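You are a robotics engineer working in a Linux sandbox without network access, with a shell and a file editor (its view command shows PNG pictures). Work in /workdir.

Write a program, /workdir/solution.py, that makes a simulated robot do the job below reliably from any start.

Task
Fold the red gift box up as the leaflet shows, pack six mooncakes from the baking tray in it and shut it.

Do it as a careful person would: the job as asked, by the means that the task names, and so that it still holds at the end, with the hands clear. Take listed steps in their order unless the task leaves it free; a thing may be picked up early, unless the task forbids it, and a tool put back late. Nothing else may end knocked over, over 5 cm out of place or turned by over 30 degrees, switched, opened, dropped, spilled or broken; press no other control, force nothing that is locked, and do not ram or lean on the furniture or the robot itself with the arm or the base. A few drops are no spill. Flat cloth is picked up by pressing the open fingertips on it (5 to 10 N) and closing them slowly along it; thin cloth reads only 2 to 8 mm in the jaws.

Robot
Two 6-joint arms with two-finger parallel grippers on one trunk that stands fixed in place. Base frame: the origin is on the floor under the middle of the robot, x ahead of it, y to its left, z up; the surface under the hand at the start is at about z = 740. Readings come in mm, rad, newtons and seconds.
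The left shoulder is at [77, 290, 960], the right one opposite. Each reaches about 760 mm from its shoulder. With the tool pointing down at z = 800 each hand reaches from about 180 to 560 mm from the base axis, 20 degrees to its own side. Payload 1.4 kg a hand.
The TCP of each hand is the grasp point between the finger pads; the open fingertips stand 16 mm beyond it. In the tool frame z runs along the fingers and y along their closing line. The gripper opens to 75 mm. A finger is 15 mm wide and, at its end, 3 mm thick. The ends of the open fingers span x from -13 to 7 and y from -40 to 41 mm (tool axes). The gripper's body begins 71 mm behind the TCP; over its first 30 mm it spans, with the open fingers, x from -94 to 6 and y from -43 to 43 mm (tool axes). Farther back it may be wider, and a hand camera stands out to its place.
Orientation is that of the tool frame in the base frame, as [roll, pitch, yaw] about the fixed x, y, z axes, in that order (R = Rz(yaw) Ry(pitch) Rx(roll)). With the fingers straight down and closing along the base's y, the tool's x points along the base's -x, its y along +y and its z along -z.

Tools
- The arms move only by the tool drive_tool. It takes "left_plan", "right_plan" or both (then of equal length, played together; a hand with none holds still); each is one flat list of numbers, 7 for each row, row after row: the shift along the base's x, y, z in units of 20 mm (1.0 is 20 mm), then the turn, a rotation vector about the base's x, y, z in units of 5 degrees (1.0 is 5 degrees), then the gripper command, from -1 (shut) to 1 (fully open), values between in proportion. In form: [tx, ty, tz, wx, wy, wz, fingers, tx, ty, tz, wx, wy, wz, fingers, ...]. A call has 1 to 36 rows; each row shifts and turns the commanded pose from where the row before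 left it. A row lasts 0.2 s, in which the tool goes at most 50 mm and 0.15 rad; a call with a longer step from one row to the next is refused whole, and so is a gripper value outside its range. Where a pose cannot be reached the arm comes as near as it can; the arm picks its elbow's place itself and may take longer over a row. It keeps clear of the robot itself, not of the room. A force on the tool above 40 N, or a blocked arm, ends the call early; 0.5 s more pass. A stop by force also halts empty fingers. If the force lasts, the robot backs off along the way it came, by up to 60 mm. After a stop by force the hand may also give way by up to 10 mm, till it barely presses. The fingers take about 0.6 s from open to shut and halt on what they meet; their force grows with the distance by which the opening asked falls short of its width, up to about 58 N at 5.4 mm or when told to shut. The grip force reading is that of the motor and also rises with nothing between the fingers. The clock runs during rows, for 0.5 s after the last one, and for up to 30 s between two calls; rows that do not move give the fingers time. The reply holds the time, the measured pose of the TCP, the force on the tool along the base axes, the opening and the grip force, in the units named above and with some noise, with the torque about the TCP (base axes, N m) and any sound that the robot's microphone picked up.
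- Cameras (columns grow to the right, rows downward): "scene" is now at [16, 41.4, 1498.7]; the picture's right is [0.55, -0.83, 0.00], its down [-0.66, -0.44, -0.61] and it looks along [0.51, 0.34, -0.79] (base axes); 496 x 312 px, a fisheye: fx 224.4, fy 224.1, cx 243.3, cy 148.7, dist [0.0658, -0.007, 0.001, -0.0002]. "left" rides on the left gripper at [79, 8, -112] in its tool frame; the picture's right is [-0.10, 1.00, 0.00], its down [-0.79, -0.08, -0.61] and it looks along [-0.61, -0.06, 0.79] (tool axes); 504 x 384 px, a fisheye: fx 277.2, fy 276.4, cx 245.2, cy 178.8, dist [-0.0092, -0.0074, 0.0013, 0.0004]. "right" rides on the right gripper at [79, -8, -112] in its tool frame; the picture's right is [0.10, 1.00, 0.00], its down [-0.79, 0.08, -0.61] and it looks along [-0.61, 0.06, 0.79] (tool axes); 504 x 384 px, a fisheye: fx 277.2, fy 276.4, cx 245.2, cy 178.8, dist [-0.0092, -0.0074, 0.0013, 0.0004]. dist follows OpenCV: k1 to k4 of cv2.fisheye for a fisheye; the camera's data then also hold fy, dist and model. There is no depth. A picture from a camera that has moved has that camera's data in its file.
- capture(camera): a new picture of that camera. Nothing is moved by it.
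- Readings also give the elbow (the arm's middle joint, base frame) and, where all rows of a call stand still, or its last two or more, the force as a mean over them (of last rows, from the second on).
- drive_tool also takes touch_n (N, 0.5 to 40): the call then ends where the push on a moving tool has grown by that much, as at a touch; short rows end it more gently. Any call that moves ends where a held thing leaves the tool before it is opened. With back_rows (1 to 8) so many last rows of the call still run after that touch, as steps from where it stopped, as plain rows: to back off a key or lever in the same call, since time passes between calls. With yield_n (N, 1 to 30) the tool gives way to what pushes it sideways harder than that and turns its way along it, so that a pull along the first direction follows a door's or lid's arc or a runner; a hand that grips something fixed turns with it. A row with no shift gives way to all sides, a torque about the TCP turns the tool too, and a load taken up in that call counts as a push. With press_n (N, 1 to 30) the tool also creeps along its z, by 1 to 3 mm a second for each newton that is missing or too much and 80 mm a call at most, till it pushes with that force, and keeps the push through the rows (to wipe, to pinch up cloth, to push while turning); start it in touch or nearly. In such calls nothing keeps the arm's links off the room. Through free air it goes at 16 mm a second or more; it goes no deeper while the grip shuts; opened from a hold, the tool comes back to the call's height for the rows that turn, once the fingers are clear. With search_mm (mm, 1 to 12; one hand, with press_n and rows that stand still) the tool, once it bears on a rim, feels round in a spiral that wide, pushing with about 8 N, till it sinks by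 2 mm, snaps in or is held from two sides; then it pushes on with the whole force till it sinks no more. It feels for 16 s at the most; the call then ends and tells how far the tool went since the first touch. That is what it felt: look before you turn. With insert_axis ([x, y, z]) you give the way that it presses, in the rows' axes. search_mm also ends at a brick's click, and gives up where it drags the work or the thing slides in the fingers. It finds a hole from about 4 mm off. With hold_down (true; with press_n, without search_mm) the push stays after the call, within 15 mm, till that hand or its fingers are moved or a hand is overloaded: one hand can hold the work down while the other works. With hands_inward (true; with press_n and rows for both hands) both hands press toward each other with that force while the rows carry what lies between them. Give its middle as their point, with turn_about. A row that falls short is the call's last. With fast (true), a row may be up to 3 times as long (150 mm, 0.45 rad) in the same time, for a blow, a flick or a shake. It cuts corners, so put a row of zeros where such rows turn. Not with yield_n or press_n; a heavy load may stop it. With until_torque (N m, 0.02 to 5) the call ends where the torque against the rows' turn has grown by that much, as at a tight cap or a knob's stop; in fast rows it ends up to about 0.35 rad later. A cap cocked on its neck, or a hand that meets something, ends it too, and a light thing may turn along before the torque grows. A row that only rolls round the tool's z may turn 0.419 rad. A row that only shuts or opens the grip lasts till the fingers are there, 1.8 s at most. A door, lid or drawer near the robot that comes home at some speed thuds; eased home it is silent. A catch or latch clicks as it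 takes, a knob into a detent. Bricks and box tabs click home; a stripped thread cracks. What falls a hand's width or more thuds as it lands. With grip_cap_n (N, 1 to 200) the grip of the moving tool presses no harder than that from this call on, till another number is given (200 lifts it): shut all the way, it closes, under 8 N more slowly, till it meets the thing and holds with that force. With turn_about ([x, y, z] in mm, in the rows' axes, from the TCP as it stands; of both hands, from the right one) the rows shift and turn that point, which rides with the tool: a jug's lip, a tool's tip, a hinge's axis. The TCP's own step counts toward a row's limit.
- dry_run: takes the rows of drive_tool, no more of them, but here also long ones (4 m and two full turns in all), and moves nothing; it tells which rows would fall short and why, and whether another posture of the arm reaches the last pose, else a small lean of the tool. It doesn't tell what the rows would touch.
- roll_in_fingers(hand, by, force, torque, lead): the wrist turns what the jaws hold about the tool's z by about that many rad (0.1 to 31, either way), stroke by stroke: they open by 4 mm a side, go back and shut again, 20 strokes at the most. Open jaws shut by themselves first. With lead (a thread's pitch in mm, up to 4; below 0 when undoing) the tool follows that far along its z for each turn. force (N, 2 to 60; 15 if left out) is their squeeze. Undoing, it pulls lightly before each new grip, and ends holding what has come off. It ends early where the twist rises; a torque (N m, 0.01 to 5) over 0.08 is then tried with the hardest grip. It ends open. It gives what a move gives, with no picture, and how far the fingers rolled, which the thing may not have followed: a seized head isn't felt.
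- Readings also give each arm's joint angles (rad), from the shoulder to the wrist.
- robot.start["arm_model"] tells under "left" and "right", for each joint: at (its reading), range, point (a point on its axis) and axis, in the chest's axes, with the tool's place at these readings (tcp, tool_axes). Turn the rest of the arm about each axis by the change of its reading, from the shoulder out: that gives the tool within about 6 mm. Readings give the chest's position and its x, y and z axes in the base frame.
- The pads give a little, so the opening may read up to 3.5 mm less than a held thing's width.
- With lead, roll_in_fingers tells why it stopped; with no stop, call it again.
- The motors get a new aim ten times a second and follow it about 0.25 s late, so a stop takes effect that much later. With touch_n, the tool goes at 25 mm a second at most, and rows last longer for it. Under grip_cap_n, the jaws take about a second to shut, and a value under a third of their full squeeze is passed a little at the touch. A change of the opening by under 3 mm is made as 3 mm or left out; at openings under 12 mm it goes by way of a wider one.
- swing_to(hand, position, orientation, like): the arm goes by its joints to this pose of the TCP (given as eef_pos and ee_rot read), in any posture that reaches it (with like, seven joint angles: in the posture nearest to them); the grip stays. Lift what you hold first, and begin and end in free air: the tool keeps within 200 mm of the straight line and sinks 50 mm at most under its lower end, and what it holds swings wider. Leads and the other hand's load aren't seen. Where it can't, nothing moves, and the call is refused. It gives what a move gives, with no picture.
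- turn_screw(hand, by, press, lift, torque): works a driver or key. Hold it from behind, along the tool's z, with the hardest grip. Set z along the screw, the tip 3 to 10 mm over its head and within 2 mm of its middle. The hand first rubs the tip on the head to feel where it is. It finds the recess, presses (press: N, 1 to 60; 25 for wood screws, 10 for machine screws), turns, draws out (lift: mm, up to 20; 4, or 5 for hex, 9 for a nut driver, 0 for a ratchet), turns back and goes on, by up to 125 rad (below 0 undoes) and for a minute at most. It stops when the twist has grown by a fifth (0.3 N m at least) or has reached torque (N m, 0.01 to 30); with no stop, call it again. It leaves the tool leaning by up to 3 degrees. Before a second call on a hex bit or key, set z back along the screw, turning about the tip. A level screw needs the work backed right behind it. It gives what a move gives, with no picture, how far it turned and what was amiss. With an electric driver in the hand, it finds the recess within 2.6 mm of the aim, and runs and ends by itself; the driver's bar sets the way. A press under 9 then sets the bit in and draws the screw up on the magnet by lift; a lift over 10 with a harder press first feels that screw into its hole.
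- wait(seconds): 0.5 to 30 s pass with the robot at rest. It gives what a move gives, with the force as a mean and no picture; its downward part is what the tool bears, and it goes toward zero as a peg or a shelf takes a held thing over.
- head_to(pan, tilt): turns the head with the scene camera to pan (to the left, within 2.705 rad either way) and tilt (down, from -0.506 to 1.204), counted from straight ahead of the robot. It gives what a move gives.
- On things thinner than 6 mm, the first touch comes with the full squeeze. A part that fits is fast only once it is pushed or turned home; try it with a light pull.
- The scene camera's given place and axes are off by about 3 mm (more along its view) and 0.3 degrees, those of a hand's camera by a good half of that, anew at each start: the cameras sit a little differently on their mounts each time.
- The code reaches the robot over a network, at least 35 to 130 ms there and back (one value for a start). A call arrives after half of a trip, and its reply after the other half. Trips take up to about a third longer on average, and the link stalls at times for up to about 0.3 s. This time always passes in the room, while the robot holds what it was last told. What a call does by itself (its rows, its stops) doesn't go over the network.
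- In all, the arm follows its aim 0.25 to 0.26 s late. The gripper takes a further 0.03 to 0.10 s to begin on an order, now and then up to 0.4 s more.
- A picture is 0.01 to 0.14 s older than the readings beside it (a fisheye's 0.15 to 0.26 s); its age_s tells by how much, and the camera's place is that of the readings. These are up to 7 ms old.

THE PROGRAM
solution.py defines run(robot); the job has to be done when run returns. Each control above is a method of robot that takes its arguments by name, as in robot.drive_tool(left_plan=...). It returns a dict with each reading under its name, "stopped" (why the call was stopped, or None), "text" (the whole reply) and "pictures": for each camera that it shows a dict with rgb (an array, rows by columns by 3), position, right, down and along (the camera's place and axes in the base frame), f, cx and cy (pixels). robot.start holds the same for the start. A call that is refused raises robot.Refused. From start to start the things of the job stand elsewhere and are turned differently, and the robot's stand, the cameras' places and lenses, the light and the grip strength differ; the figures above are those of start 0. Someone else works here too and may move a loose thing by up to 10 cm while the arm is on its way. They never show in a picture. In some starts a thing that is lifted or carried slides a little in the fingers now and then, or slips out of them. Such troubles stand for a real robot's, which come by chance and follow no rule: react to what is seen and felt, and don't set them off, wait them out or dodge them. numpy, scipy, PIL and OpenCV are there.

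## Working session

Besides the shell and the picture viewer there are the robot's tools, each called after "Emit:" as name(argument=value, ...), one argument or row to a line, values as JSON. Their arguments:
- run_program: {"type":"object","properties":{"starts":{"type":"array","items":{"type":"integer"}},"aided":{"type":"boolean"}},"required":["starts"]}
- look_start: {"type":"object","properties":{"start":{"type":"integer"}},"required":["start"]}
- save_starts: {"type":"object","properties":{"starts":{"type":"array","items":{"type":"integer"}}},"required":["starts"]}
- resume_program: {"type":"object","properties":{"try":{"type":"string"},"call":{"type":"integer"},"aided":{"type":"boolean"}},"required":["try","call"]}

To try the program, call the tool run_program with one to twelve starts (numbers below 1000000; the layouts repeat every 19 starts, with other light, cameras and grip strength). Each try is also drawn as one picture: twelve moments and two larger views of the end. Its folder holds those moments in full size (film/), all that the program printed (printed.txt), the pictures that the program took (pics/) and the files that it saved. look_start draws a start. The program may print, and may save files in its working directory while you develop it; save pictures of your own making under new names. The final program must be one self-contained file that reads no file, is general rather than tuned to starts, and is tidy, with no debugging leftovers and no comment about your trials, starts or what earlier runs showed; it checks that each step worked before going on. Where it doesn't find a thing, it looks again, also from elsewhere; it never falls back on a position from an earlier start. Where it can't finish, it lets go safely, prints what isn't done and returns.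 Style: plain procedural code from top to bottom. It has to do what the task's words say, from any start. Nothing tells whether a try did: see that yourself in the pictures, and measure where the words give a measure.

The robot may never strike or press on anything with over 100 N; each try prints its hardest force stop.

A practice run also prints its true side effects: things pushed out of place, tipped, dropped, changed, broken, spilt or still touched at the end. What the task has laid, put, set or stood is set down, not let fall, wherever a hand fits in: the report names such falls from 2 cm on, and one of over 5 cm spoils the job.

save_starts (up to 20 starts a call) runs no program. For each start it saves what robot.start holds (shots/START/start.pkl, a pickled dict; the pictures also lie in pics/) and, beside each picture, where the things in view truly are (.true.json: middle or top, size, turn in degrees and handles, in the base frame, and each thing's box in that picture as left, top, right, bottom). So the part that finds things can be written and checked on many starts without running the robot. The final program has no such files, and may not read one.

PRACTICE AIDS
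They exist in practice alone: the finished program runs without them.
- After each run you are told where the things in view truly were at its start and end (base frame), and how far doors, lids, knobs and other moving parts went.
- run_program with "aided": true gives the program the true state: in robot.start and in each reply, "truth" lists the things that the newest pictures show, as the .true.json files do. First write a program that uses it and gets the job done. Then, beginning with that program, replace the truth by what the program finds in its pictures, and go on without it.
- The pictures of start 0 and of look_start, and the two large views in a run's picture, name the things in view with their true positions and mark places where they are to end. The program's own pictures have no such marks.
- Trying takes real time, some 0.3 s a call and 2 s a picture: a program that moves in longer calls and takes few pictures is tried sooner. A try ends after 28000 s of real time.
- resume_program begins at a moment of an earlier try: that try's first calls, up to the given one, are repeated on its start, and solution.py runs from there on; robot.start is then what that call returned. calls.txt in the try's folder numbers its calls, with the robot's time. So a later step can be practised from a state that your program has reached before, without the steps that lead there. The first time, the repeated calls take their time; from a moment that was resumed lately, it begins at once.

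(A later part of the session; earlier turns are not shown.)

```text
truly, parts that move: red gift box inner wall turns from 90 (shut) to 0 (open) degrees: -0 at the start, -0 to 109.4 on the way, 92.1 at the end; red gift box wall top turns from 90 (shut) to 0 (open) degrees: -0 at the start, -0 to 97.4 on the way, 87.1 at the end; red gift box front wall turns from 90 (shut) to 0 (open) degrees: -0 at the start, -0 to 90.7 on the way, 89.4 at the end; red gift box left front ear turns from 90 (shut) to 0 (open) degrees: -0 at the start, -54.6 to 154.3 on the way, 89.6 at the end; red gift box right front ear turns from 90 (shut) to 0 (open) degrees: -0 at the start, -32.9 to 146.9 on the way, 89.6 at the end; red gift box left side turns from 90 (shut) to 0 (open) degrees: 0 at the start, 0 to 153.5 on the way, 89.7 at the end; red gift box right side turns from 90 (shut) to 0 (open) degrees: 0 at the start, 0 to 147.8 on the way, 89.7 at the end; red gift box back wall turns from 90 (shut) to 0 (open) degrees: -0 at the start, -1.3 to 88.6 on the way, 87.6 at the end
Broken off while packing mooncake 4: a stroke was cut short.

start 48: the program ran to its end; ended at 1577 s after 685 calls; force stops 0; side effects: none; picture: runs/106_start48/film.png
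truly, at the start (base frame, mm): red gift box middle [348.0, 223.0, 741.0], turned -72.0 degrees; mooncake middle [584.0, 12.0, 756.0], turned -59.0 degrees; red gift box inside top [350.0, 223.0, 743.0], turned -72.0 degrees; mooncake middle [612.0, -165.0, 756.0], turned -144.0 degrees; mooncake middle [677.0, -118.0, 756.0], turned -127.0 degrees; mooncake middle [630.0, -53.0, 756.0], turned -93.0 degrees; mooncake middle [565.0, -100.0, 756.0], turned -110.0 degrees; mooncake middle [519.0, -35.0, 756.0], turned -76.0 degrees; red gift box right front ear middle [290.0, 71.0, 741.0], turned to -0.0 degrees (shut 90.0, open 0.0); red gift box front wall middle [252.0, 191.0, 741.0], turned to -0.0 degrees (shut 90.0, open 0.0); red gift box right side middle [388.0, 103.0, 741.0], turned to 0.0 degrees (shut 90.0, open 0.0); red gift box wall top middle [226.0, 182.0, 741.0], turned to -0.0 degrees (shut 90.0, open 0.0); red gift box inner wall middle [200.0, 174.0, 741.0], turned to -0.0 degrees (shut 90.0, open 0.0); red gift box right back ear middle [483.0, 134.0, 741.0], turned to 0.0 degrees (shut 90.0, open 0.0); red gift box back wall middle [444.0, 254.0, 741.0], turned to -0.0 degrees (shut 90.0, open 0.0); red gift box left front ear middle [212.0, 310.0, 741.0], turned to -0.0 degrees (shut 90.0, open 0.0)
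truly, at the end (base frame, mm): red gift box middle [489.0, 98.0, 749.0], turned -74.0 degrees; mooncake middle [594.0, -7.0, 756.0], turned -66.0 degrees; red gift box inside top [491.0, 99.0, 751.0], turned -74.0 degrees; mooncake middle [612.0, -165.0, 756.0], turned -145.0 degrees; mooncake middle [677.0, -119.0, 756.0], turned -128.0 degrees; mooncake middle [631.0, -54.0, 756.0], turned -94.0 degrees; mooncake middle [566.0, -100.0, 756.0], turned -111.0 degrees; mooncake middle [519.0, -35.0, 756.0], turned -77.0 degrees; gift box leaflet middle [318.0, 655.0, 873.0], turned -56.0 degrees; red gift box left side middle [461.0, 196.0, 768.0], turned to 92.0 degrees (shut 90.0, open 0.0); red gift box left front ear middle [409.0, 154.0, 767.0], turned to 112.8 degrees (shut 90.0, open 0.0); red gift box left back ear middle [541.0, 191.0, 770.0], turned to 85.4 degrees (shut 90.0, open 0.0); red gift box right front ear middle [444.0, 4.0, 784.0], turned to 98.6 degrees (shut 90.0, open 0.0); red gift box wall top middle [374.0, 67.0, 768.0], turned to 125.6 degrees (shut 90.0, open 0.0); red gift box inner wall middle [398.0, 73.0, 760.0], turned to 55.6 degrees (shut 90.0, open 0.0); red gift box front wall middle [393.0, 72.0, 757.0], turned to 23.3 degrees (shut 90.0, open 0.0)
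truly, parts that move: red gift box right front ear turns from 90 (shut) to 0 (open) degrees: -0 at the start, -37.4 to 146.4 on the way, 98.6 at the end; red gift box front wall turns from 90 (shut) to 0 (open) degrees: -0 at the start, -0 to 90.6 on the way, 23.3 at the end; red gift box right side turns from 90 (shut) to 0 (open) degrees: 0 at the start, 0 to 148.8 on the way, 74 at the end; red gift box wall top turns from 90 (shut) to 0 (open) degrees: -0 at the start, -3.2 to 147.1 on the way, 125.6 at the end; red gift box inner wall turns from 90 (shut) to 0 (open) degrees: -0 at the start, -0 to 67.9 on the way, 55.6 at the end; red gift box right back ear turns from 90 (shut) to 0 (open) degrees: 0 at the start, -37.4 to 159 on the way, 90.6 at the end; red gift box back wall turns from 90 (shut) to 0 (open) degrees: -0 at the start, -7.7 to 13 on the way, -1.2 at the end; red gift box left front ear turns from 90 (shut) to 0 (open) degrees: -0 at the start, -57.7 to 158.4 on the way, 112.8 at the end
Broken off while folding the right back ear in: a stroke was cut short.
Broken off while folding the right back ear in: a stroke was cut short.
Broken off while folding the right back ear in: a stroke was cut short.
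Broken off while rolling the front wall over the ears: a stroke was cut short.
Broken off while rolling the front wall over the ears: a panel has moved.
Broken off while rolling the front wall over the ears: a panel has moved.
Broken off while rolling the front wall over the ears: a panel has moved.

start 51: the program ran to its end; ended at 1420 s after 620 calls; force stops 0; side effects: none; picture: runs/106_start51/film.png
truly, at the start (base frame, mm): red gift box middle [252.0, 163.0, 741.0], turned -54.0 degrees; mooncake middle [496.0, -74.0, 756.0], turned -81.0 degrees; red gift box inside top [254.0, 164.0, 743.0], turned -54.0 degrees; mooncake middle [443.0, -133.0, 756.0], turned -98.0 degrees; mooncake middle [503.0, -187.0, 756.0], turned -132.0 degrees; mooncake middle [383.0, -80.0, 756.0], turned -64.0 degrees; mooncake middle [556.0, -127.0, 756.0], turned -115.0 degrees; mooncake middle [437.0, -20.0, 756.0], turned -47.0 degrees; red gift box back wall middle [335.0, 222.0, 741.0], turned to -0.0 degrees (shut 90.0, open 0.0); red gift box right back ear middle [408.0, 119.0, 741.0], turned to 0.0 degrees (shut 90.0, open 0.0); red gift box lid middle [413.0, 278.0, 741.0], turned to 0.0 degrees (shut 90.0, open 0.0); red gift box right side middle [326.0, 60.0, 741.0], turned to 0.0 degrees (shut 90.0, open 0.0); baking tray middle [470.0, -104.0, 746.0], turned 48.0 degrees; red gift box right lid wing middle [483.0, 186.0, 741.0], turned to 0.0 degrees (shut 90.0, open 0.0); red gift box left back ear middle [261.0, 324.0, 741.0], turned to 0.0 degrees (shut 90.0, open 0.0); red gift box left lid wing middle [348.0, 374.0, 741.0], turned to 0.0 degrees (shut 90.0, open 0.0)
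truly, at the end (base frame, mm): red gift box inside top [364.0, 150.0, 743.0], turned -53.0 degrees; red gift box left side middle [301.0, 230.0, 766.0], turned to 90.0 degrees (shut 90.0, open 0.0); gift box leaflet middle [282.0, 681.0, 873.0], turned -57.0 degrees; red gift box lid middle [367.0, 152.0, 787.0], turned to 93.3 degrees (shut 90.0, open 0.0); red gift box back wall middle [424.0, 195.0, 766.0], turned to 89.3 degrees (shut 90.0, open 0.0); baking tray middle [470.0, -105.0, 746.0], turned 48.0 degrees; red gift box wall top middle [303.0, 105.0, 791.0], turned to 89.4 degrees (shut 90.0, open 0.0); red gift box lid flap middle [309.0, 109.0, 764.0], turned to 86.7 degrees (shut 90.0, open 0.0); red gift box front wall middle [301.0, 103.0, 766.0], turned to 89.4 degrees (shut 90.0, open 0.0); red gift box right lid wing middle [421.0, 75.0, 769.0], turned to 99.6 degrees (shut 90.0, open 0.0); red gift box right side middle [423.0, 67.0, 766.0], turned to 89.5 degrees (shut 90.0, open 0.0)
truly, parts that move: red gift box back wall turns from 90 (shut) to 0 (open) degrees: -0 at the start, -3.4 to 90.5 on the way, 89.3 at the end; red gift box right back ear turns from 90 (shut) to 0 (open) degrees: 0 at the start, -5.2 to 153.8 on the way, 89.5 at the end; red gift box lid turns from 90 (shut) to 0 (open) degrees: 0 at the start, -1.9 to 93.4 on the way, 93.3 at the end; red gift box right side turns from 90 (shut) to 0 (open) degrees: 0 at the start, 0 to 137 on the way, 89.5 at the end; red gift box right lid wing turns from 90 (shut) to 0 (open) degrees: 0 at the start, 0 to 169 on the way, 99.6 at the end; red gift box left back ear turns from 90 (shut) to 0 (open) degrees: 0 at the start, -35.3 to 152 on the way, 89.6 at the end; red gift box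 left lid wing turns from 90 (shut) to 0 (open) degrees: 0 at the start, 0 to 172 on the way, 101.7 at the end; red gift box left side turns from 90 (shut) to 0 (open) degrees: 0 at the start, 0 to 148.3 on the way, 90 at the end

start 52: the program ran to its end; ended at 1525 s after 687 calls; force stops 0; side effects: none; picture: runs/106_start52/film.png
truly, at the start (base frame, mm): red gift box middle [370.0, 162.0, 741.0], turned -115.0 degrees; mooncake middle [307.0, -108.0, 756.0], turned 87.0 degrees; red gift box inside top [372.0, 161.0, 743.0], turned -115.0 degrees; mooncake middle [467.0, -116.0, 756.0], turned 155.0 degrees; mooncake middle [387.0, -112.0, 756.0], turned 121.0 degrees; mooncake middle [463.0, -196.0, 756.0], turned 172.0 degrees; mooncake middle [303.0, -188.0, 756.0], turned 104.0 degrees; mooncake middle [383.0, -192.0, 756.0], turned 138.0 degrees; red gift box right side middle [317.0, 47.0, 741.0], turned to 0.0 degrees (shut 90.0, open 0.0); red gift box right front ear middle [224.0, 91.0, 741.0], turned to -0.0 degrees (shut 90.0, open 0.0); red gift box front wall middle [278.0, 204.0, 741.0], turned to -0.0 degrees (shut 90.0, open 0.0); red gift box right back ear middle [408.0, 5.0, 741.0], turned to 0.0 degrees (shut 90.0, open 0.0); red gift box wall top middle [253.0, 216.0, 741.0], turned to -0.0 degrees (shut 90.0, open 0.0); red gift box inner wall middle [228.0, 228.0, 741.0], turned to -0.0 degrees (shut 90.0, open 0.0); baking tray middle [385.0, -152.0, 746.0], turned -93.0 degrees; red gift box back wall middle [462.0, 119.0, 741.0], turned to -0.0 degrees (shut 90.0, open 0.0)
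truly, at the end (base frame, mm): red gift box inside top [332.0, 146.0, 743.0], turned -44.0 degrees; red gift box left side middle [258.0, 216.0, 766.0], turned to 90.3 degrees (shut 90.0, open 0.0); baking tray middle [385.0, -152.0, 746.0], turned -93.0 degrees; red gift box back wall middle [385.0, 201.0, 766.0], turned to 87.6 degrees (shut 90.0, open 0.0); red gift box lid middle [336.0, 150.0, 787.0], turned to 95.0 degrees (shut 90.0, open 0.0); yellow t-shirt middle [566.0, -361.0, 752.0], its own corners (two of the hem, then the upper outer ends) [[441.0, -290.0, 742.0], [454.0, -287.0, 752.0], [542.0, -372.0, 756.0], [547.0, -388.0, 745.0]], the middle of its top edge [468.0, -433.0, 749.0], 25% lying open; red gift box wall top middle [279.0, 93.0, 791.0], turned to 88.0 degrees (shut 90.0, open 0.0); red gift box lid flap middle [285.0, 99.0, 764.0], turned to 84.7 degrees (shut 90.0, open 0.0); red gift box front wall middle [277.0, 90.0, 766.0], turned to 89.4 degrees (shut 90.0, open 0.0); red gift box right lid wing middle [401.0, 83.0, 769.0], turned to 99.2 degrees (shut 90.0, open 0.0); red gift box right side middle [403.0, 74.0, 766.0], turned to 89.7 degrees (shut 90.0, open 0.0)
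truly, parts that move: red gift box right side turns from 90 (shut) to 0 (open) degrees: 0 at the start, 0 to 147.5 on the way, 89.7 at the end; red gift box right front ear turns from 90 (shut) to 0 (open) degrees: -0 at the start, -31.7 to 144.4 on the way, 89.6 at the end; red gift box front wall turns from 90 (shut) to 0 (open) degrees: -0 at the start, -0 to 91.2 on the way, 89.4 at the end; red gift box right back ear turns from 90 (shut) to 0 (open) degrees: 0 at the start, -31.7 to 144.7 on the way, 89.4 at the end; red gift box wall top turns from 90 (shut) to 0 (open) degrees: -0 at the start, -0 to 97.7 on the way, 88 at the end; red gift box inner wall turns from 90 (shut) to 0 (open) degrees: -0 at the start, -0 to 107.8 on the way, 91.1 at the end; red gift box back wall turns from 90 (shut) to 0 (open) degrees: -0 at the start, -1.3 to 90.5 on the way, 87.6 at the end; red gift box left front ear turns from 90 (shut) to 0 (open) degrees: -0 at the start, -62.3 to 149 on the way, 89.6 at the end

start 33: the program ran to its end; ended at 1967 s after 864 calls; force stops 0; side effects: cake tray was pushed out of place; picture: runs/106_start33/film.png
truly, at the start (base frame, mm): red gift box middle [370.0, 162.0, 741.0], turned -115.0 degrees; mooncake middle [307.0, -108.0, 756.0], turned 87.0 degrees; red gift box inside top [372.0, 161.0, 743.0], turned -115.0 degrees; mooncake middle [467.0, -116.0, 756.0], turned 155.0 degrees; mooncake middle [387.0, -112.0, 756.0], turned 121.0 degrees; mooncake middle [463.0, -196.0, 756.0], turned 172.0 degrees; mooncake middle [303.0, -188.0, 756.0], turned 104.0 degrees; mooncake middle [383.0, -192.0, 756.0], turned 138.0 degrees; baking tray middle [385.0, -152.0, 746.0], turned -93.0 degrees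; red gift box right front ear middle [224.0, 91.0, 741.0], turned to -0.0 degrees (shut 90.0, open 0.0); red gift box right side middle [317.0, 47.0, 741.0], turned to 0.0 degrees (shut 90.0, open 0.0); red gift box front wall middle [278.0, 204.0, 741.0], turned to -0.0 degrees (shut 90.0, open 0.0); red gift box wall top middle [253.0, 216.0, 741.0], turned to -0.0 degrees (shut 90.0, open 0.0); red gift box inner wall middle [228.0, 228.0, 741.0], turned to -0.0 degrees (shut 90.0, open 0.0); red gift box right back ear middle [408.0, 5.0, 741.0], turned to 0.0 degrees (shut 90.0, open 0.0); red gift box back wall middle [462.0, 119.0, 741.0], turned to -0.0 degrees (shut 90.0, open 0.0)
truly, at the end (base frame, mm): red gift box middle [345.0, 84.0, 741.0], turned -32.0 degrees; mooncake middle [285.0, 96.0, 755.0], turned 164.0 degrees; red gift box inside top [346.0, 86.0, 743.0], turned -32.0 degrees; mooncake middle [315.0, 151.0, 755.0], turned 146.0 degrees; mooncake middle [387.0, 30.0, 755.0], turned -102.0 degrees; mooncake middle [372.0, 116.0, 755.0], turned 154.0 degrees; mooncake middle [419.0, 85.0, 755.0], turned 156.0 degrees; mooncake middle [341.0, 71.0, 755.0], turned 41.0 degrees; red gift box left lid wing middle [303.0, 193.0, 848.0], turned to 101.5 degrees (shut 90.0, open 0.0); red gift box lid flap middle [372.0, 127.0, 918.0], turned to 75.4 degrees (shut 90.0, open 0.0); baking tray middle [406.0, -198.0, 746.0], turned -80.0 degrees; red gift box lid middle [392.0, 160.0, 849.0], turned to 52.9 degrees (shut 90.0, open 0.0); red gift box left back ear middle [322.0, 186.0, 765.0], turned to 88.4 degrees (shut 90.0, open 0.0); red gift box left side middle [260.0, 138.0, 766.0], turned to 91.6 degrees (shut 90.0, open 0.0); red gift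 box back wall middle [394.0, 162.0, 761.0], turned to 52.0 degrees (shut 90.0, open 0.0); yellow t-shirt middle [566.0, -362.0, 752.0], its own corners (two of the hem, then the upper outer ends) [[441.0, -291.0, 742.0], [454.0, -288.0, 752.0], [542.0, -372.0, 756.0], [547.0, -388.0, 745.0]], the middle of its top edge [468.0, -433.0, 749.0], 25% lying open
truly, parts that move: red gift box right front ear turns from 90 (shut) to 0 (open) degrees: -0 at the start, -31.6 to 145.5 on the way, 89.6 at the end; red gift box right side turns from 90 (shut) to 0 (open) degrees: 0 at the start, 0 to 147.5 on the way, 91.1 at the end; red gift box front wall turns from 90 (shut) to 0 (open) degrees: -0 at the start, -0 to 91 on the way, 89.4 at the end; red gift box wall top turns from 90 (shut) to 0 (open) degrees: -0 at the start, -0 to 98.6 on the way, 92.1 at the end; red gift box inner wall turns from 90 (shut) to 0 (open) degrees: -0 at the start, -0 to 109.8 on the way, 87 at the end; red gift box right back ear turns from 90 (shut) to 0 (open) degrees: 0 at the start, -14.9 to 149.4 on the way, 88 at the end; red gift box back wall turns from 90 (shut) to 0 (open) degrees: -0 at the start, -1.3 to 90.5 on the way, 52 at the end; red gift box left front ear turns from 90 (shut) to 0 (open) degrees: -0 at the start, -44.7 to 152.1 on the way, 89.6 at the end
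Broken off while starting the left side: the arm cannot follow.
Broken off while folding the right front ear in: the arm cannot follow.
Broken off while shutting the lid: a panel has moved.
Broken off while shutting the lid: the box has moved.
Broken off while shutting the lid: the box has moved.
Broken off while shutting the lid: the box has moved.
Broken off while shutting the lid: the box has moved.
Broken off while shutting the lid: a panel has moved.
Broken off while shutting the lid: the box has moved.
Broken off while shutting the lid: a stroke was cut short.
Broken off while shutting the lid: the box has moved.

start 44: the program ran to its end; ended at 1563 s after 682 calls; force stops 1, the hardest at 40 N; side effects: none; picture: runs/106_start44/film.png
truly, at the start (base frame, mm): red gift box middle [407.0, 161.0, 741.0], turned -97.0 degrees; mooncake middle [508.0, -80.0, 756.0], turned 159.0 degrees; red gift box inside top [409.0, 161.0, 743.0], turned -97.0 degrees; mooncake middle [509.0, -160.0, 756.0], turned 176.0 degrees; mooncake middle [428.0, -81.0, 756.0], turned 125.0 degrees; mooncake middle [349.0, -163.0, 756.0], turned 108.0 degrees; mooncake middle [429.0, -161.0, 756.0], turned 142.0 degrees; mooncake middle [348.0, -83.0, 756.0], turned 91.0 degrees; red gift box front wall middle [307.0, 173.0, 741.0], turned to -0.0 degrees (shut 90.0, open 0.0); red gift box wall top middle [279.0, 176.0, 741.0], turned to -0.0 degrees (shut 90.0, open 0.0); red gift box inner wall middle [252.0, 179.0, 741.0], turned to -0.0 degrees (shut 90.0, open 0.0); baking tray middle [428.0, -121.0, 746.0], turned -89.0 degrees; red gift box left side middle [422.0, 286.0, 741.0], turned to 0.0 degrees (shut 90.0, open 0.0); red gift box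 right side middle [393.0, 36.0, 741.0], turned to 0.0 degrees (shut 90.0, open 0.0); red gift box left front ear middle [320.0, 298.0, 741.0], turned to -0.0 degrees (shut 90.0, open 0.0); red gift box right front ear middle [291.0, 48.0, 741.0], turned to -0.0 degrees (shut 90.0, open 0.0)
truly, at the end (base frame, mm): red gift box inside top [342.0, 114.0, 743.0], turned -43.0 degrees; red gift box left lid wing middle [275.0, 180.0, 769.0], turned to 99.4 degrees (shut 90.0, open 0.0); red gift box left side middle [267.0, 182.0, 766.0], turned to 89.9 degrees (shut 90.0, open 0.0); red gift box back wall middle [394.0, 170.0, 766.0], turned to 87.6 degrees (shut 90.0, open 0.0); baking tray middle [428.0, -121.0, 746.0], turned -89.0 degrees; red gift box lid middle [346.0, 118.0, 787.0], turned to 95.0 degrees (shut 90.0, open 0.0); yellow t-shirt middle [616.0, -312.0, 752.0], its own corners (two of the hem, then the upper outer ends) [[491.0, -241.0, 742.0], [504.0, -238.0, 752.0], [592.0, -322.0, 756.0], [597.0, -338.0, 745.0]], the middle of its top edge [518.0, -383.0, 749.0], 25% lying open; red gift box wall top middle [291.0, 59.0, 791.0], turned to 86.4 degrees (shut 90.0, open 0.0); red gift box lid flap middle [297.0, 65.0, 764.0], turned to 84.7 degrees (shut 90.0, open 0.0); red gift box inner wall middle [294.0, 62.0, 767.0], turned to 92.8 degrees (shut 90.0, open 0.0); red gift box front wall middle [289.0, 56.0, 766.0], turned to 89.4 degrees (shut 90.0, open 0.0); red gift box right lid wing middle [414.0, 52.0, 768.0], turned to 95.8 degrees (shut 90.0, open 0.0); red gift box right side middle [415.0, 44.0, 766.0], turned to 90.0 degrees (shut 90.0, open 0.0)
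truly, parts that move: red gift box front wall turns from 90 (shut) to 0 (open) degrees: -0 at the start, -0 to 90.7 on the way, 89.4 at the end; red gift box wall top turns from 90 (shut) to 0 (open) degrees: -0 at the start, -0 to 97.7 on the way, 86.4 at the end; red gift box inner wall turns from 90 (shut) to 0 (open) degrees: -0 at the start, -0 to 109.4 on the way, 92.8 at the end; red gift box left side turns from 90 (shut) to 0 (open) degrees: 0 at the start, 0 to 153.8 on the way, 89.9 at the end; red gift box right side turns from 90 (shut) to 0 (open) degrees: 0 at the start, 0 to 146.6 on the way, 90 at the end; red gift box left front ear turns from 90 (shut) to 0 (open) degrees: -0 at the start, -55.7 to 157.4 on the way, 89.6 at the end; red gift box right front ear turns from 90 (shut) to 0 (open) degrees: -0 at the start, -27.9 to 143.9 on the way, 89.6 at the end; red gift box left back ear turns from 90 (shut) to 0 (open) degrees: 0 at the start, -55.7 to 153.6 on the way, 89.4 at the end
Broken off while folding the right back ear in: a stroke was cut short.
Broken off while folding the left front ear in: a stroke was cut short.

start 49: the program ran to its end; ended at 1620 s after 739 calls; force stops 0; side effects: none; picture: runs/106_start49/film.png
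truly, at the start (base frame, mm): red gift box middle [423.0, 166.0, 741.0], turned -74.0 degrees; mooncake middle [540.0, -126.0, 756.0], turned 161.0 degrees; red gift box inside top [424.0, 167.0, 743.0], turned -74.0 degrees; mooncake middle [460.0, -131.0, 756.0], turned 127.0 degrees; mooncake middle [380.0, -136.0, 756.0], turned 93.0 degrees; mooncake middle [385.0, -215.0, 756.0], turned 110.0 degrees; mooncake middle [545.0, -206.0, 756.0], turned 178.0 degrees; mooncake middle [465.0, -211.0, 756.0], turned 144.0 degrees; red gift box front wall middle [325.0, 139.0, 741.0], turned to -0.0 degrees (shut 90.0, open 0.0); red gift box wall top middle [298.0, 131.0, 741.0], turned to -0.0 degrees (shut 90.0, open 0.0); red gift box inner wall middle [272.0, 124.0, 741.0], turned to -0.0 degrees (shut 90.0, open 0.0); red gift box right front ear middle [358.0, 17.0, 741.0], turned to -0.0 degrees (shut 90.0, open 0.0); baking tray middle [463.0, -171.0, 746.0], turned -87.0 degrees; red gift box right side middle [457.0, 45.0, 741.0], turned to 0.0 degrees (shut 90.0, open 0.0); red gift box left front ear middle [290.0, 260.0, 741.0], turned to -0.0 degrees (shut 90.0, open 0.0); red gift box left side middle [389.0, 288.0, 741.0], turned to 0.0 degrees (shut 90.0, open 0.0)
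truly, at the end (base frame, mm): red gift box inside top [358.0, 103.0, 743.0], turned -53.0 degrees; red gift box left side middle [295.0, 183.0, 766.0], turned to 89.5 degrees (shut 90.0, open 0.0); red gift box left lid wing middle [302.0, 178.0, 769.0], turned to 100.4 degrees (shut 90.0, open 0.0); baking tray middle [463.0, -171.0, 746.0], turned -87.0 degrees; red gift box back wall middle [417.0, 148.0, 766.0], turned to 89.6 degrees (shut 90.0, open 0.0); red gift box lid middle [361.0, 105.0, 787.0], turned to 93.1 degrees (shut 90.0, open 0.0); red gift box wall top middle [298.0, 57.0, 790.0], turned to 90.6 degrees (shut 90.0, open 0.0); red gift box lid flap middle [304.0, 62.0, 764.0], turned to 87.0 degrees (shut 90.0, open 0.0); red gift box inner wall middle [301.0, 60.0, 766.0], turned to 88.5 degrees (shut 90.0, open 0.0); red gift box front wall middle [295.0, 55.0, 766.0], turned to 89.4 degrees (shut 90.0, open 0.0); yellow t-shirt middle [666.0, -362.0, 752.0], its own corners (two of the hem, then the upper outer ends) [[541.0, -291.0, 742.0], [554.0, -288.0, 752.0], [642.0, -372.0, 756.0], [647.0, -388.0, 745.0]], the middle of its top edge [568.0, -433.0, 749.0], 25% lying open; red gift box right side middle [418.0, 21.0, 766.0], turned to 90.0 degrees (shut 90.0, open 0.0); red gift box right lid wing middle [416.0, 29.0, 769.0], turned to 99.7 degrees (shut 90.0, open 0.0)
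truly, parts that move: red gift box front wall turns from 90 (shut) to 0 (open) degrees: -0 at the start, -0 to 90.6 on the way, 89.4 at the end; red gift box wall top turns from 90 (shut) to 0 (open) degrees: -0 at the start, -0 to 98.3 on the way, 90.6 at the end; red gift box inner wall turns from 90 (shut) to 0 (open) degrees: -0 at the start, -0 to 110.7 on the way, 88.5 at the end; red gift box right front ear turns from 90 (shut) to 0 (open) degrees: -0 at the start, -32.5 to 150.6 on the way, 89.6 at the end; red gift box right side turns from 90 (shut) to 0 (open) degrees: 0 at the start, 0 to 147.8 on the way, 90 at the end; red gift box left front ear turns from 90 (shut) to 0 (open) degrees: -0 at the start, -25.8 to 155.1 on the way, 89.6 at the end; red gift box left side turns from 90 (shut) to 0 (open) degrees: 0 at the start, 0 to 145.4 on the way, 89.5 at the end; red gift box left back ear turns from 90 (shut) to 0 (open) degrees: 0 at the start, -25.7 to 153.6 on the way, 89.6 at the end
Broken off while folding the right back ear in: a stroke was cut short.
Broken off while folding the right back ear in: a stroke was cut short.
Broken off while folding the right back ear in: a stroke was cut short.
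Broken off while folding the right back ear in: a stroke was cut short.

start 50: the program ran to its end; ended at 1567 s after 735 calls; force stops 1, the hardest at 40 N; side effects: none; picture: runs/106_start50/film.png
truly, at the start (base frame, mm): red gift box middle [353.0, 246.0, 741.0], turned -50.0 degrees; mooncake middle [661.0, 79.0, 756.0], turned -141.0 degrees; red gift box inside top [354.0, 247.0, 743.0], turned -50.0 degrees; mooncake middle [548.0, 80.0, 756.0], turned 168.0 degrees; mooncake middle [491.0, 24.0, 756.0], turned 134.0 degrees; mooncake middle [547.0, -33.0, 756.0], turned 151.0 degrees; mooncake middle [604.0, 23.0, 756.0], turned -175.0 degrees; mooncake middle [605.0, 136.0, 756.0], turned -158.0 degrees; red gift box front wall middle [276.0, 180.0, 741.0], turned to -0.0 degrees (shut 90.0, open 0.0); red gift box wall top middle [255.0, 162.0, 741.0], turned to -0.0 degrees (shut 90.0, open 0.0); red gift box left side middle [271.0, 342.0, 741.0], turned to 0.0 degrees (shut 90.0, open 0.0); red gift box left front ear middle [193.0, 275.0, 741.0], turned to -0.0 degrees (shut 90.0, open 0.0); red gift box inner wall middle [234.0, 144.0, 741.0], turned to -0.0 degrees (shut 90.0, open 0.0); red gift box back wall middle [430.0, 312.0, 741.0], turned to -0.0 degrees (shut 90.0, open 0.0); red gift box right side middle [435.0, 150.0, 741.0], turned to 0.0 degrees (shut 90.0, open 0.0); red gift box left back ear middle [348.0, 407.0, 741.0], turned to 0.0 degrees (shut 90.0, open 0.0)
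truly, at the end (base frame, mm): red gift box middle [421.0, 169.0, 748.0], turned -47.0 degrees; mooncake middle [664.0, 80.0, 756.0], turned -141.0 degrees; red gift box inside top [422.0, 170.0, 749.0], turned -47.0 degrees; mooncake middle [560.0, 70.0, 756.0], turned 166.0 degrees; mooncake middle [502.0, 16.0, 756.0], turned 136.0 degrees; mooncake middle [549.0, -31.0, 756.0], turned 151.0 degrees; mooncake middle [607.0, 24.0, 756.0], turned -175.0 degrees; mooncake middle [614.0, 108.0, 756.0], turned -159.0 degrees; red gift box left side middle [350.0, 245.0, 767.0], turned to 86.7 degrees (shut 90.0, open 0.0); red gift box left back ear middle [424.0, 277.0, 770.0], turned to 85.0 degrees (shut 90.0, open 0.0); red gift box left lid wing middle [489.0, 390.0, 742.0], turned to 1.5 degrees (shut 90.0, open 0.0); red gift box left front ear middle [314.0, 172.0, 770.0], turned to 84.7 degrees (shut 90.0, open 0.0); red gift box inner wall middle [359.0, 115.0, 798.0], turned to 59.9 degrees (shut 90.0, open 0.0); red gift box back wall middle [495.0, 238.0, 748.0], turned to -0.0 degrees (shut 90.0, open 0.0); red gift box wall top middle [341.0, 98.0, 790.0], turned to 55.7 degrees (shut 90.0, open 0.0); red gift box front wall middle [353.0, 107.0, 767.0], turned to 51.5 degrees (shut 90.0, open 0.0)
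truly, parts that move: red gift box front wall turns from 90 (shut) to 0 (open) degrees: -0 at the start, -0 to 90.9 on the way, 51.5 at the end; red gift box wall top turns from 90 (shut) to 0 (open) degrees: -0 at the start, -0 to 98.2 on the way, 55.7 at the end; red gift box left side turns from 90 (shut) to 0 (open) degrees: 0 at the start, 0 to 146.2 on the way, 86.7 at the end; red gift box left front ear turns from 90 (shut) to 0 (open) degrees: -0 at the start, -27.9 to 145.8 on the way, 84.7 at the end; red gift box inner wall turns from 90 (shut) to 0 (open) degrees: -0 at the start, -0 to 110.1 on the way, 59.9 at the end; red gift box back wall turns from 90 (shut) to 0 (open) degrees: -0 at the start, -1.2 to 13.1 on the way, -0 at the end; red gift box right side turns from 90 (shut) to 0 (open) degrees: 0 at the start, 0 to 142.5 on the way, 86.1 at the end; red gift box left back ear turns from 90 (shut) to 0 (open) degrees: 0 at the start, -27.9 to 152.2 on the way, 85 at the end
Broken off while rolling the front wall over the ears: a stroke was cut short.
Broken off while rolling the front wall over the ears: a panel has moved.
Broken off while rolling the front wall over the ears: a stroke was cut short.
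Broken off while rolling the front wall over the ears: a stroke was cut short.
Broken off while rolling the front wall over the ears: a stroke was cut short.
Broken off while rolling the front wall over the ears: a stroke was cut short.
Broken off while rolling the front wall over the ears: a stroke was cut short.
Broken off while rolling the front wall over the ears: a stroke was cut short.
Broken off while rolling the front wall over the ears: a stroke was cut short.

start 55: the program ran to its end; ended at 1471 s after 680 calls; force stops 0; side effects: none; picture: runs/106_start55/film.png
truly, at the start (base frame, mm): red gift box middle [395.0, 232.0, 741.0], turned -46.0 degrees; mooncake middle [578.0, 64.0, 756.0], turned -160.0 degrees; red gift box inside top [396.0, 233.0, 743.0], turned -46.0 degrees; mooncake middle [519.0, 10.0, 756.0], turned 166.0 degrees; mooncake middle [573.0, -49.0, 756.0], turned -177.0 degrees; mooncake middle [632.0, 4.0, 756.0], turned -143.0 degrees; mooncake middle [514.0, -103.0, 756.0], turned 149.0 degrees; mooncake middle [460.0, -44.0, 756.0], turned 132.0 degrees; red gift box front wall middle [322.0, 162.0, 741.0], turned to -0.0 degrees (shut 90.0, open 0.0); red gift box wall top middle [301.0, 143.0, 741.0], turned to -0.0 degrees (shut 90.0, open 0.0); red gift box inner wall middle [282.0, 124.0, 741.0], turned to -0.0 degrees (shut 90.0, open 0.0); red gift box left front ear middle [233.0, 252.0, 741.0], turned to -0.0 degrees (shut 90.0, open 0.0); red gift box left side middle [307.0, 323.0, 741.0], turned to 0.0 degrees (shut 90.0, open 0.0); red gift box right front ear middle [408.0, 70.0, 741.0], turned to -0.0 degrees (shut 90.0, open 0.0); red gift box right side middle [482.0, 141.0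, 741.0], turned to 0.0 degrees (shut 90.0, open 0.0); red gift box back wall middle [468.0, 302.0, 741.0], turned to -0.0 degrees (shut 90.0, open 0.0)
truly, at the end (base frame, mm): red gift box inside top [388.0, 150.0, 743.0], turned -52.0 degrees; red gift box left side middle [324.0, 229.0, 766.0], turned to 90.4 degrees (shut 90.0, open 0.0); red gift box lid middle [392.0, 153.0, 787.0], turned to 95.0 degrees (shut 90.0, open 0.0); red gift box back wall middle [447.0, 197.0, 766.0], turned to 87.7 degrees (shut 90.0, open 0.0); gift box leaflet middle [415.0, 708.0, 873.0], turned -41.0 degrees; red gift box wall top middle [329.0, 104.0, 791.0], turned to 80.8 degrees (shut 90.0, open 0.0); red gift box inner wall middle [332.0, 106.0, 768.0], turned to 98.2 degrees (shut 90.0, open 0.0); red gift box lid flap middle [335.0, 109.0, 764.0], turned to 84.7 degrees (shut 90.0, open 0.0); red gift box front wall middle [326.0, 101.0, 766.0], turned to 89.5 degrees (shut 90.0, open 0.0); red gift box right lid wing middle [448.0, 79.0, 769.0], turned to 100.9 degrees (shut 90.0, open 0.0); red gift box right side middle [450.0, 69.0, 766.0], turned to 89.7 degrees (shut 90.0, open 0.0)
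truly, parts that move: red gift box front wall turns from 90 (shut) to 0 (open) degrees: -0 at the start, -0 to 90.7 on the way, 89.5 at the end; red gift box wall top turns from 90 (shut) to 0 (open) degrees: -0 at the start, -0 to 98.3 on the way, 80.8 at the end; red gift box inner wall turns from 90 (shut) to 0 (open) degrees: -0 at the start, -0 to 109.4 on the way, 98.2 at the end; red gift box left front ear turns from 90 (shut) to 0 (open) degrees: -0 at the start, -16.6 to 150.5 on the way, 89.6 at the end; red gift box left side turns from 90 (shut) to 0 (open) degrees: 0 at the start, 0 to 142 on the way, 90.4 at the end; red gift box right front ear turns from 90 (shut) to 0 (open) degrees: -0 at the start, -20.3 to 146.9 on the way, 89.6 at the end; red gift box right side turns from 90 (shut) to 0 (open) degrees: 0 at the start, 0 to 143.4 on the way, 89.7 at the end; red gift box back wall turns from 90 (shut) to 0 (open) degrees: -0 at the start, -5.4 to 90.5 on the way, 87.7 at the end
Broken off while folding the right back ear in: a stroke was cut short.
Broken off while folding the right wing: the left hand was stopped on its way.

start 56: the program ran to its end; ended at 2023 s after 898 calls; force stops 0; side effects: cake tray was pushed out of place; picture: runs/106_start56/film.png
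truly, at the start (base frame, mm): red gift box middle [373.0, 197.0, 741.0], turned -74.0 degrees; mooncake middle [477.0, -68.0, 756.0], turned 163.0 degrees; red gift box inside top [374.0, 197.0, 743.0], turned -74.0 degrees; mooncake middle [397.0, -75.0, 756.0], turned 129.0 degrees; mooncake middle [404.0, -155.0, 756.0], turned 146.0 degrees; mooncake middle [317.0, -82.0, 756.0], turned 95.0 degrees; mooncake middle [324.0, -162.0, 756.0], turned 112.0 degrees; mooncake middle [484.0, -148.0, 756.0], turned -180.0 degrees; baking tray middle [400.0, -115.0, 746.0], turned -85.0 degrees; red gift box right front ear middle [308.0, 48.0, 741.0], turned to -0.0 degrees (shut 90.0, open 0.0); red gift box wall top middle [248.0, 162.0, 741.0], turned to -0.0 degrees (shut 90.0, open 0.0); red gift box inner wall middle [222.0, 154.0, 741.0], turned to -0.0 degrees (shut 90.0, open 0.0); red gift box front wall middle [275.0, 169.0, 741.0], turned to -0.0 degrees (shut 90.0, open 0.0); red gift box right side middle [407.0, 75.0, 741.0], turned to 0.0 degrees (shut 90.0, open 0.0); red gift box left front ear middle [240.0, 290.0, 741.0], turned to -0.0 degrees (shut 90.0, open 0.0); red gift box left side middle [338.0, 318.0, 741.0], turned to 0.0 degrees (shut 90.0, open 0.0)
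truly, at the end (base frame, mm): red gift box middle [292.0, 132.0, 741.0], turned -7.0 degrees; mooncake middle [233.0, 95.0, 755.0], turned -113.0 degrees; red gift box inside top [293.0, 133.0, 743.0], turned -7.0 degrees; mooncake middle [239.0, 159.0, 755.0], turned -23.0 degrees; mooncake middle [348.0, 81.0, 755.0], turned -104.0 degrees; mooncake middle [298.0, 157.0, 755.0], turned -162.0 degrees; mooncake middle [360.0, 144.0, 755.0], turned -143.0 degrees; mooncake middle [283.0, 100.0, 755.0], turned -96.0 degrees; red gift box lid flap middle [301.0, 205.0, 916.0], turned to 87.2 degrees (shut 90.0, open 0.0); red gift box lid middle [304.0, 234.0, 847.0], turned to 53.1 degrees (shut 90.0, open 0.0); red gift box left lid wing middle [209.0, 226.0, 847.0], turned to 99.2 degrees (shut 90.0, open 0.0); red gift box right lid wing middle [399.0, 204.0, 847.0], turned to 87.3 degrees (shut 90.0, open 0.0); red gift box back wall middle [303.0, 225.0, 759.0], turned to 44.1 degrees (shut 90.0, open 0.0); red gift box left back ear middle [227.0, 215.0, 766.0], turned to 85.7 degrees (shut 90.0, open 0.0); baking tray middle [426.0, -185.0, 746.0], turned -74.0 degrees; red gift box right back ear middle [375.0, 198.0, 766.0], turned to 85.9 degrees (shut 90.0, open 0.0)
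truly, parts that move: red gift box right front ear turns from 90 (shut) to 0 (open) degrees: -0 at the start, -40.7 to 148.5 on the way, 89.6 at the end; red gift box wall top turns from 90 (shut) to 0 (open) degrees: -0 at the start, -0 to 98.4 on the way, 87 at the end; red gift box inner wall turns from 90 (shut) to 0 (open) degrees: -0 at the start, -0 to 109.5 on the way, 92.1 at the end; red gift box front wall turns from 90 (shut) to 0 (open) degrees: -0 at the start, -0 to 90.6 on the way, 89.4 at the end; red gift box right side turns from 90 (shut) to 0 (open) degrees: 0 at the start, 0 to 149.7 on the way, 89.4 at the end; red gift box left front ear turns from 90 (shut) to 0 (open) degrees: -0 at the start, -36.1 to 147.8 on the way, 89.6 at the end; red gift box left side turns from 90 (shut) to 0 (open) degrees: 0 at the start, 0 to 148.5 on the way, 89.2 at the end; red gift box left back ear turns from 90 (shut) to 0 (open) degrees: 0 at the start, -36.1 to 148.1 on the way, 85.7 at the end
Broken off while folding the right back ear in: a stroke was cut short.
Broken off while folding the left wing: the right hand was stopped on its way.
Broken off while folding the left wing: the right hand was stopped on its way.
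Broken off while packing mooncake 4: the cake has moved.
Broken off while packing mooncake 4: the cake has moved.
Broken off while packing mooncake 6: the right hand was stopped on its way.
Broken off while shutting the lid: a panel has moved.
Broken off while shutting the lid: the box has moved.
Broken off while shutting the lid: a panel has moved.
Broken off while shutting the lid: the box has moved.
Broken off while shutting the lid: the box has moved.
Broken off while shutting the lid: the box has moved.
Broken off while shutting the lid: the box has moved.
Broken off while shutting the lid: the box has moved.
Broken off while shutting the lid: the box has moved.
```

```bash
cd /workdir; cat tmp/tuck.py; for d in 62 43 33 56; do echo == $d; K=0 python3 tmp/tuck.py 106_start$d 2>&1 | cut -c1-190 | head -40; done
```

```text
import sys,re,glob
for d in sys.argv[1:]:
    L=open(f'runs/{d}/log.txt').read().split('\n')
    idx=[i for i,l in enumerate(L) if l.startswith('===== shutting')]
    for i0 in idx:
        print('--',d)
        seg=[]
        for l in L[i0+1:]:
            if l.startswith(('=====','DONE')): break
            seg.append(l)
        looks=[k for k,l in enumerate(seg) if ' look ' in l]
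        start=looks[int(__import__("os").environ.get("K",2))] if len(looks)>2 else 0
        out=[]
        for l in seg[start:]:
            m=re.match(r'#(\d+) t=\d+ (\w) tip \[(.*?)\] e \[(.*?)\] (\[.*?\])',l)
            g=lambda k:(re.search(r'\b'+k+r'=(-?\d+)',l.split('|')[-1]) or [0,'-'])[1]
            if m and (m[5]!='[]' or m[2]=='r'):
                tip=[round(float(x)) for x in m[3].split()]; e=[round(float(x)) for x in m[4].split()]
                box=re.search(r'box=\[\s*(.*?)\]',l)[1].split()
                out.append(f"{m[2]}({tip[0]},{tip[2]})e({e[0]},{e[2]}) {g('back')}/{g('lid')}/{g('flap')} @{box[0]},{box[1]},{box[3]},{box[4]}")
            elif ' look ' in l: out.append('look '+re.search(r'err \[.*?\]',l)[0]+' '+' '.join(re.findall(r'(?:back|lid|flap)=\d+/\d+',l)))
            elif 'TROUBLE' in l: out.append(l)
        print('; '.join(out))
== 62
-- 106_start62
look err [ 2.7 -2.4 -0.7] ; l(260,124)e(1,-6) 33/0/39 @377,146,36,0; l(219,161)e(-2,-3) 44/0/42 @377,146,36,0; l(181,191)e(2,-2) 55/2/42 @377,146,36,0; l(135,210)e(0,0) 68/4/42 @377,146,36,0
-- 106_start62
look err [ 2.5 -2.2  0.3] flap=59/32; l(87,152)e(1,-2) 52/52/32 @377,146,36,0; l(62,151)e(0,-2) 58/55/32 @377,146,36,0; l(37,148)e(-1,-1) 63/60/32 @377,146,36,0; l(20,143)e(3,3) 64/60/32 @37
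-- 106_start62
look err [ 2.1 -0.8 -0.5] ; TROUBLE a panel has moved; look err [ 2.  -0.7 -0.7] 
-- 106_start62
look err [ 2.2 -0.8 -0.4] ; look err [ 2.1 -0.8 -0.4] ; l(85,155)e(2,0) 52/52/38 @344,101,56,0; l(62,154)e(1,0) 58/55/38 @344,101,56,0; l(39,149)e(0,-1) 63/60/38 @344,101,56,0; l(18,145)e(1,
-- 106_start62
look err [ 2.2 -3.8 -0.5] ; l(84,148)e(-3,-2) 53/53/39 @320,56,76,0; l(57,147)e(-3,-1) 60/56/39 @320,56,76,0; l(31,141)e(-3,0) 65/59/39 @320,51,78,0; l(6,138)e(-5,8) 65/59/39 @320,33,85,0; l
-- 106_start62
look err [ 3.5 -1.6 -0.2] ; look err [ 4.4  0.7 -0.6] ; look err [ 4.8  0.6 -0.5] ; look err [ 4.7  0.5 -0.5] ; l(87,156)e(1,1) 52/52/56 @372,140,40,0; l(61,152)e(0,0) 58/55/56 @372,140,40,0
-- 106_start62
look err [ 4.1 -0.5  0.2] ; l(80,156)e(1,0) 52/53/56 @344,100,59,0; l(57,152)e(-1,-2) 58/56/56 @344,100,59,0; l(38,149)e(1,-1) 63/58/56 @344,100,59,0; l(17,144)e(1,2) 64/60/56 @340,89,64,0; 
-- 106_start62
look err [ 3.9 -3.3 -0.2] back=47/52 lid=57/53 flap=51/55; l(88,152)e(1,2) 52/53/55 @329,56,75,0; l(62,148)e(1,-2) 60/56/55 @329,56,75,0; l(37,142)e(2,-3) 65/60/55 @330,53,76,0; l(8,137)e(-2
-- 106_start62
look err [ 5.1 -0.9  0. ] ; r(-74,22)e(3,0) -/-/- @352,-9,103,0; r(-74,20)e(4,-3) -/-/- @352,-9,103,0; r(116,98)e(1,-5) -/-/- @374,138,39,0; r(-355,241)e(2,-3) -/-/- @374,138,39,0; look err 
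-- 106_start62
look err [ 4.1  2.  -0.2] ; TROUBLE a panel has moved; look err [ 4.1  2.1 -0.2] 
== 43
-- 106_start43
look err [ 5.3 -1.6  0.4] ; look err [ 5.3 -1.6  0.4] ; l(263,120)e(2,-8) 35/0/41 @368,148,37,0; l(220,159)e(-3,-3) 45/0/40 @368,148,37,0; l(186,186)e(2,-5) 54/2/40 @368,148,37,0; l(142,208)
-- 106_start43
look err [ 4.7 -1.6 -0.1] flap=37/28; TROUBLE a panel has moved; look err [ 4.7 -1.6 -0.1] flap=37/28
-- 106_start43
look err [ 4.9 -1.5 -0.2] flap=36/28; l(86,150)e(1,-5) 52/53/28 @369,148,37,0; l(63,152)e(0,-2) 58/56/28 @369,148,37,0; l(40,150)e(0,-2) 62/60/28 @369,148,37,0; l(22,142)e(3,-3) 63/60/28 @35
-- 106_start43
look err [ 4.2 -0.5 -0.4] ; TROUBLE a panel has moved; look err [ 4.2 -0.5 -0.5] 
-- 106_start43
look err [ 4.5 -0.8 -0.3] ; l(86,156)e(4,1) 52/53/27 @325,117,59,0; l(66,154)e(5,1) 57/55/27 @325,117,59,0; l(64,156)e(4,1) 57/55/27 @325,117,59,0; l(40,149)e(3,0) 62/59/27 @325,117,59,0; l(
-- 106_start43
look err [ 4.4 -3.7 -0.3] ; l(86,153)e(2,1) 52/53/30 @304,71,78,0; l(62,151)e(4,1) 58/56/30 @304,71,78,0; l(38,145)e(3,1) 64/60/30 @304,71,78,0; l(12,142)e(0,8) 64/60/30 @301,54,84,0; l(14,1
-- 106_start43
look err [ 6.1 -1.6 -0.2] ; r(2,27)e(2,5) 46/-/- @304,17,98,0; r(4,24)e(4,2) 46/-/- @307,18,98,0; r(17,90)e(0,-2) -/52/- @368,147,40,0; r(-357,245)e(0,2) 46/52/- @368,147,40,0; look err [ 6.
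-- 106_start43
look err [ 5.3  0.1 -0.8] flap=33/27; TROUBLE a panel has moved; look err [ 5.1  0.1 -0.9] flap=33/27
-- 106_start43
look err [ 5.4 -0.  -0.8] ; l(85,156)e(1,0) 52/53/27 @341,104,60,0; l(64,154)e(2,0) 58/56/27 @341,104,60,0; l(41,149)e(1,-1) 63/60/27 @341,104,60,0; l(19,142)e(1,-1) 63/60/27 @327,93,68,0; l
-- 106_start43
look err [ 6.1 -1.2 -0.4] ; l(86,153)e(-1,-1) 52/53/28 @310,55,84,0; l(61,153)e(-2,1) 58/57/28 @310,55,84,0; l(41,146)e(2,-1) 63/60/28 @310,54,85,0; l(16,138)e(1,-1) 63/60/28 @307,34,93,0; l
== 33
-- 106_start33
look err [-4.7  2.6 -0.4] ; l(252,116)e(-3,-7) 30/0/52 @366,105,46,0; l(220,153)e(-2,-5) 43/1/52 @366,105,46,0; l(182,184)e(-2,-4) 54/3/52 @366,105,46,0; l(137,203)e(-2,-3) 65/5/52 @366,105,
-- 106_start33
look err [-5.1  2.8 -0.3] ; TROUBLE a panel has moved; look err [-4.9  2.8 -0.3] 
-- 106_start33
look err [-4.5  2.7 -0.2] ; l(80,152)e(-3,-4) 53/53/38 @372,109,47,0; l(57,152)e(-4,-3) 58/57/38 @372,109,47,0; l(36,148)e(-3,-2) 64/59/38 @372,109,47,0; l(18,145)e(-1,2) 65/60/38 @369,97,52
-- 106_start33
look err [-4.9  1.1 -0.4] ; l(79,151)e(-1,-4) 53/53/38 @351,66,65,0; l(57,150)e(0,-3) 59/56/38 @351,66,65,0; l(35,146)e(-1,-4) 65/59/38 @351,66,65,0; l(13,143)e(-1,1) 65/60/38 @350,50,71,0; 
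-- 106_start33
look err [-4.   2.2 -0.5] ; l(82,156)e(-2,3) 52/53/39 @344,22,87,0; l(61,150)e(0,-3) 58/56/39 @344,22,87,0; l(37,146)e(0,-3) 65/59/39 @344,22,87,0; l(13,145)e(-2,4) 66/59/39 @350,6,91,0; l(1
-- 106_start33
look err [-3.5  1.9  0.3] ; r(-79,23)e(0,0) -/-/- @358,-29,100,0; r(-77,24)e(2,1) -/-/- @359,-30,100,1; r(151,96)e(-2,-4) -/-/- @384,150,48,0; r(-420,245)e(1,0) 51/-/- @384,150,48,0; look er
-- 106_start33
look err [-3.9  4.6 -0.2] flap=50/39; TROUBLE a panel has moved; look err [-3.9  4.5 -0.3] flap=50/39
-- 106_start33
look err [-3.9  4.2 -0.3] ; l(80,157)e(-1,2) 53/53/39 @362,111,64,0; l(56,154)e(-2,0) 59/57/39 @362,111,64,0; l(38,150)e(0,2) 63/61/39 @362,111,64,0; l(19,145)e(1,5) 63/61/39 @357,97,70,0; l
-- 106_start33
look err [-3.7  2.1  0.3] back=48/52 lid=57/53; look err [-3.7  2.   0.2] back=48/52 lid=57/53; l(84,153)e(-1,1) 52/53/45 @356,62,82,0; l(60,148)e(0,-2) 59/57/45 @356,62,82,0; l(38,144)e(2,-
-- 106_start33
look err [-3.3  2.4  0.5] ; r(-80,24)e(-2,1) -/-/- @359,-9,109,0; r(-77,20)e(1,-3) -/-/- @361,-12,109,1; r(109,98)e(-2,-5) -/-/76 @384,133,39,0; r(-354,245)e(2,-1) 51/-/76 @384,133,39,0; loo
== 56
-- 106_start56
look err [1.8 4.4 0.9] ; l(256,113)e(0,-7) 30/0/51 @341,116,45,0; l(225,152)e(1,-5) 42/1/51 @341,116,45,0; l(182,186)e(-1,-3) 54/3/51 @341,116,45,0; l(136,201)e(0,-4) 65/5/53 @341,116,45,0; 
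-- 106_start56
look err [2.  4.9 0.6] ; TROUBLE a panel has moved; look err [1.8 5.2 0.5] 
-- 106_start56
look err [2.  5.2 0.4] ; l(90,154)e(1,0) 50/52/70 @346,117,47,0; l(67,154)e(1,-1) 56/56/70 @346,117,47,0; l(43,150)e(1,-1) 62/59/70 @346,117,47,0; l(22,148)e(2,4) 63/60/70 @342,106,52,0; l(3
-- 106_start56
look err [ 2.2  5.1 -0. ] ; TROUBLE a panel has moved; look err [ 2.2  5.1 -0.1] 
-- 106_start56
look err [ 2.3  5.1 -0.1] ; l(81,153)e(2,-1) 52/54/70 @323,77,66,0; l(58,151)e(2,-1) 58/57/70 @323,77,66,0; l(36,147)e(2,-1) 63/60/70 @323,77,66,0; l(14,145)e(0,5) 64/60/70 @314,66,73,0; l(1
-- 106_start56
look err [2.9 3.2 0.7] ; r(-80,36)e(-2,1) -/-/- @305,42,84,0; r(-76,34)e(2,0) -/-/- @303,37,85,0; r(101,108)e(-1,-4) -/-/- @390,186,39,0; r(-410,246)e(-2,1) -/-/- @390,186,39,0; look err [3.
-- 106_start56
look err [2.9 7.2 0.6] ; l(74,158)e(0,0) 54/54/70 @363,147,55,0; l(56,155)e(0,-1) 58/57/70 @363,147,55,0; l(38,151)e(2,0) 62/60/70 @363,147,55,0; l(18,148)e(-1,3) 62/61/70 @357,136,59,0; l(2
-- 106_start56
look err [3.8 7.2 0.1] ; l(78,158)e(0,3) 52/54/70 @348,112,68,0; l(58,156)e(1,2) 58/57/70 @348,112,68,0; l(39,148)e(3,1) 61/62/70 @348,110,68,0; l(16,143)e(0,3) 61/61/70 @349,92,76,0; l(-4,1
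-- 106_start56
look err [4.8 5.9 0.9] ; l(86,154)e(4,0) 52/54/70 @351,57,88,0; l(63,151)e(4,-1) 57/57/70 @351,57,88,0; l(39,147)e(4,-2) 62/61/70 @350,54,90,0; l(15,142)e(2,2) 62/61/70 @356,37,97,0; l(-11,1
-- 106_start56
look err [5.2 6.2 0.4] ; r(-77,26)e(1,3) 51/-/- @357,-21,106,0; r(-73,27)e(5,4) 50/-/- @357,-21,106,2; r(170,99)e(-2,-3) -/-/- @322,182,58,0; r(-464,244)e(-2,-1) 50/-/- @322,182,58,0; look e
```

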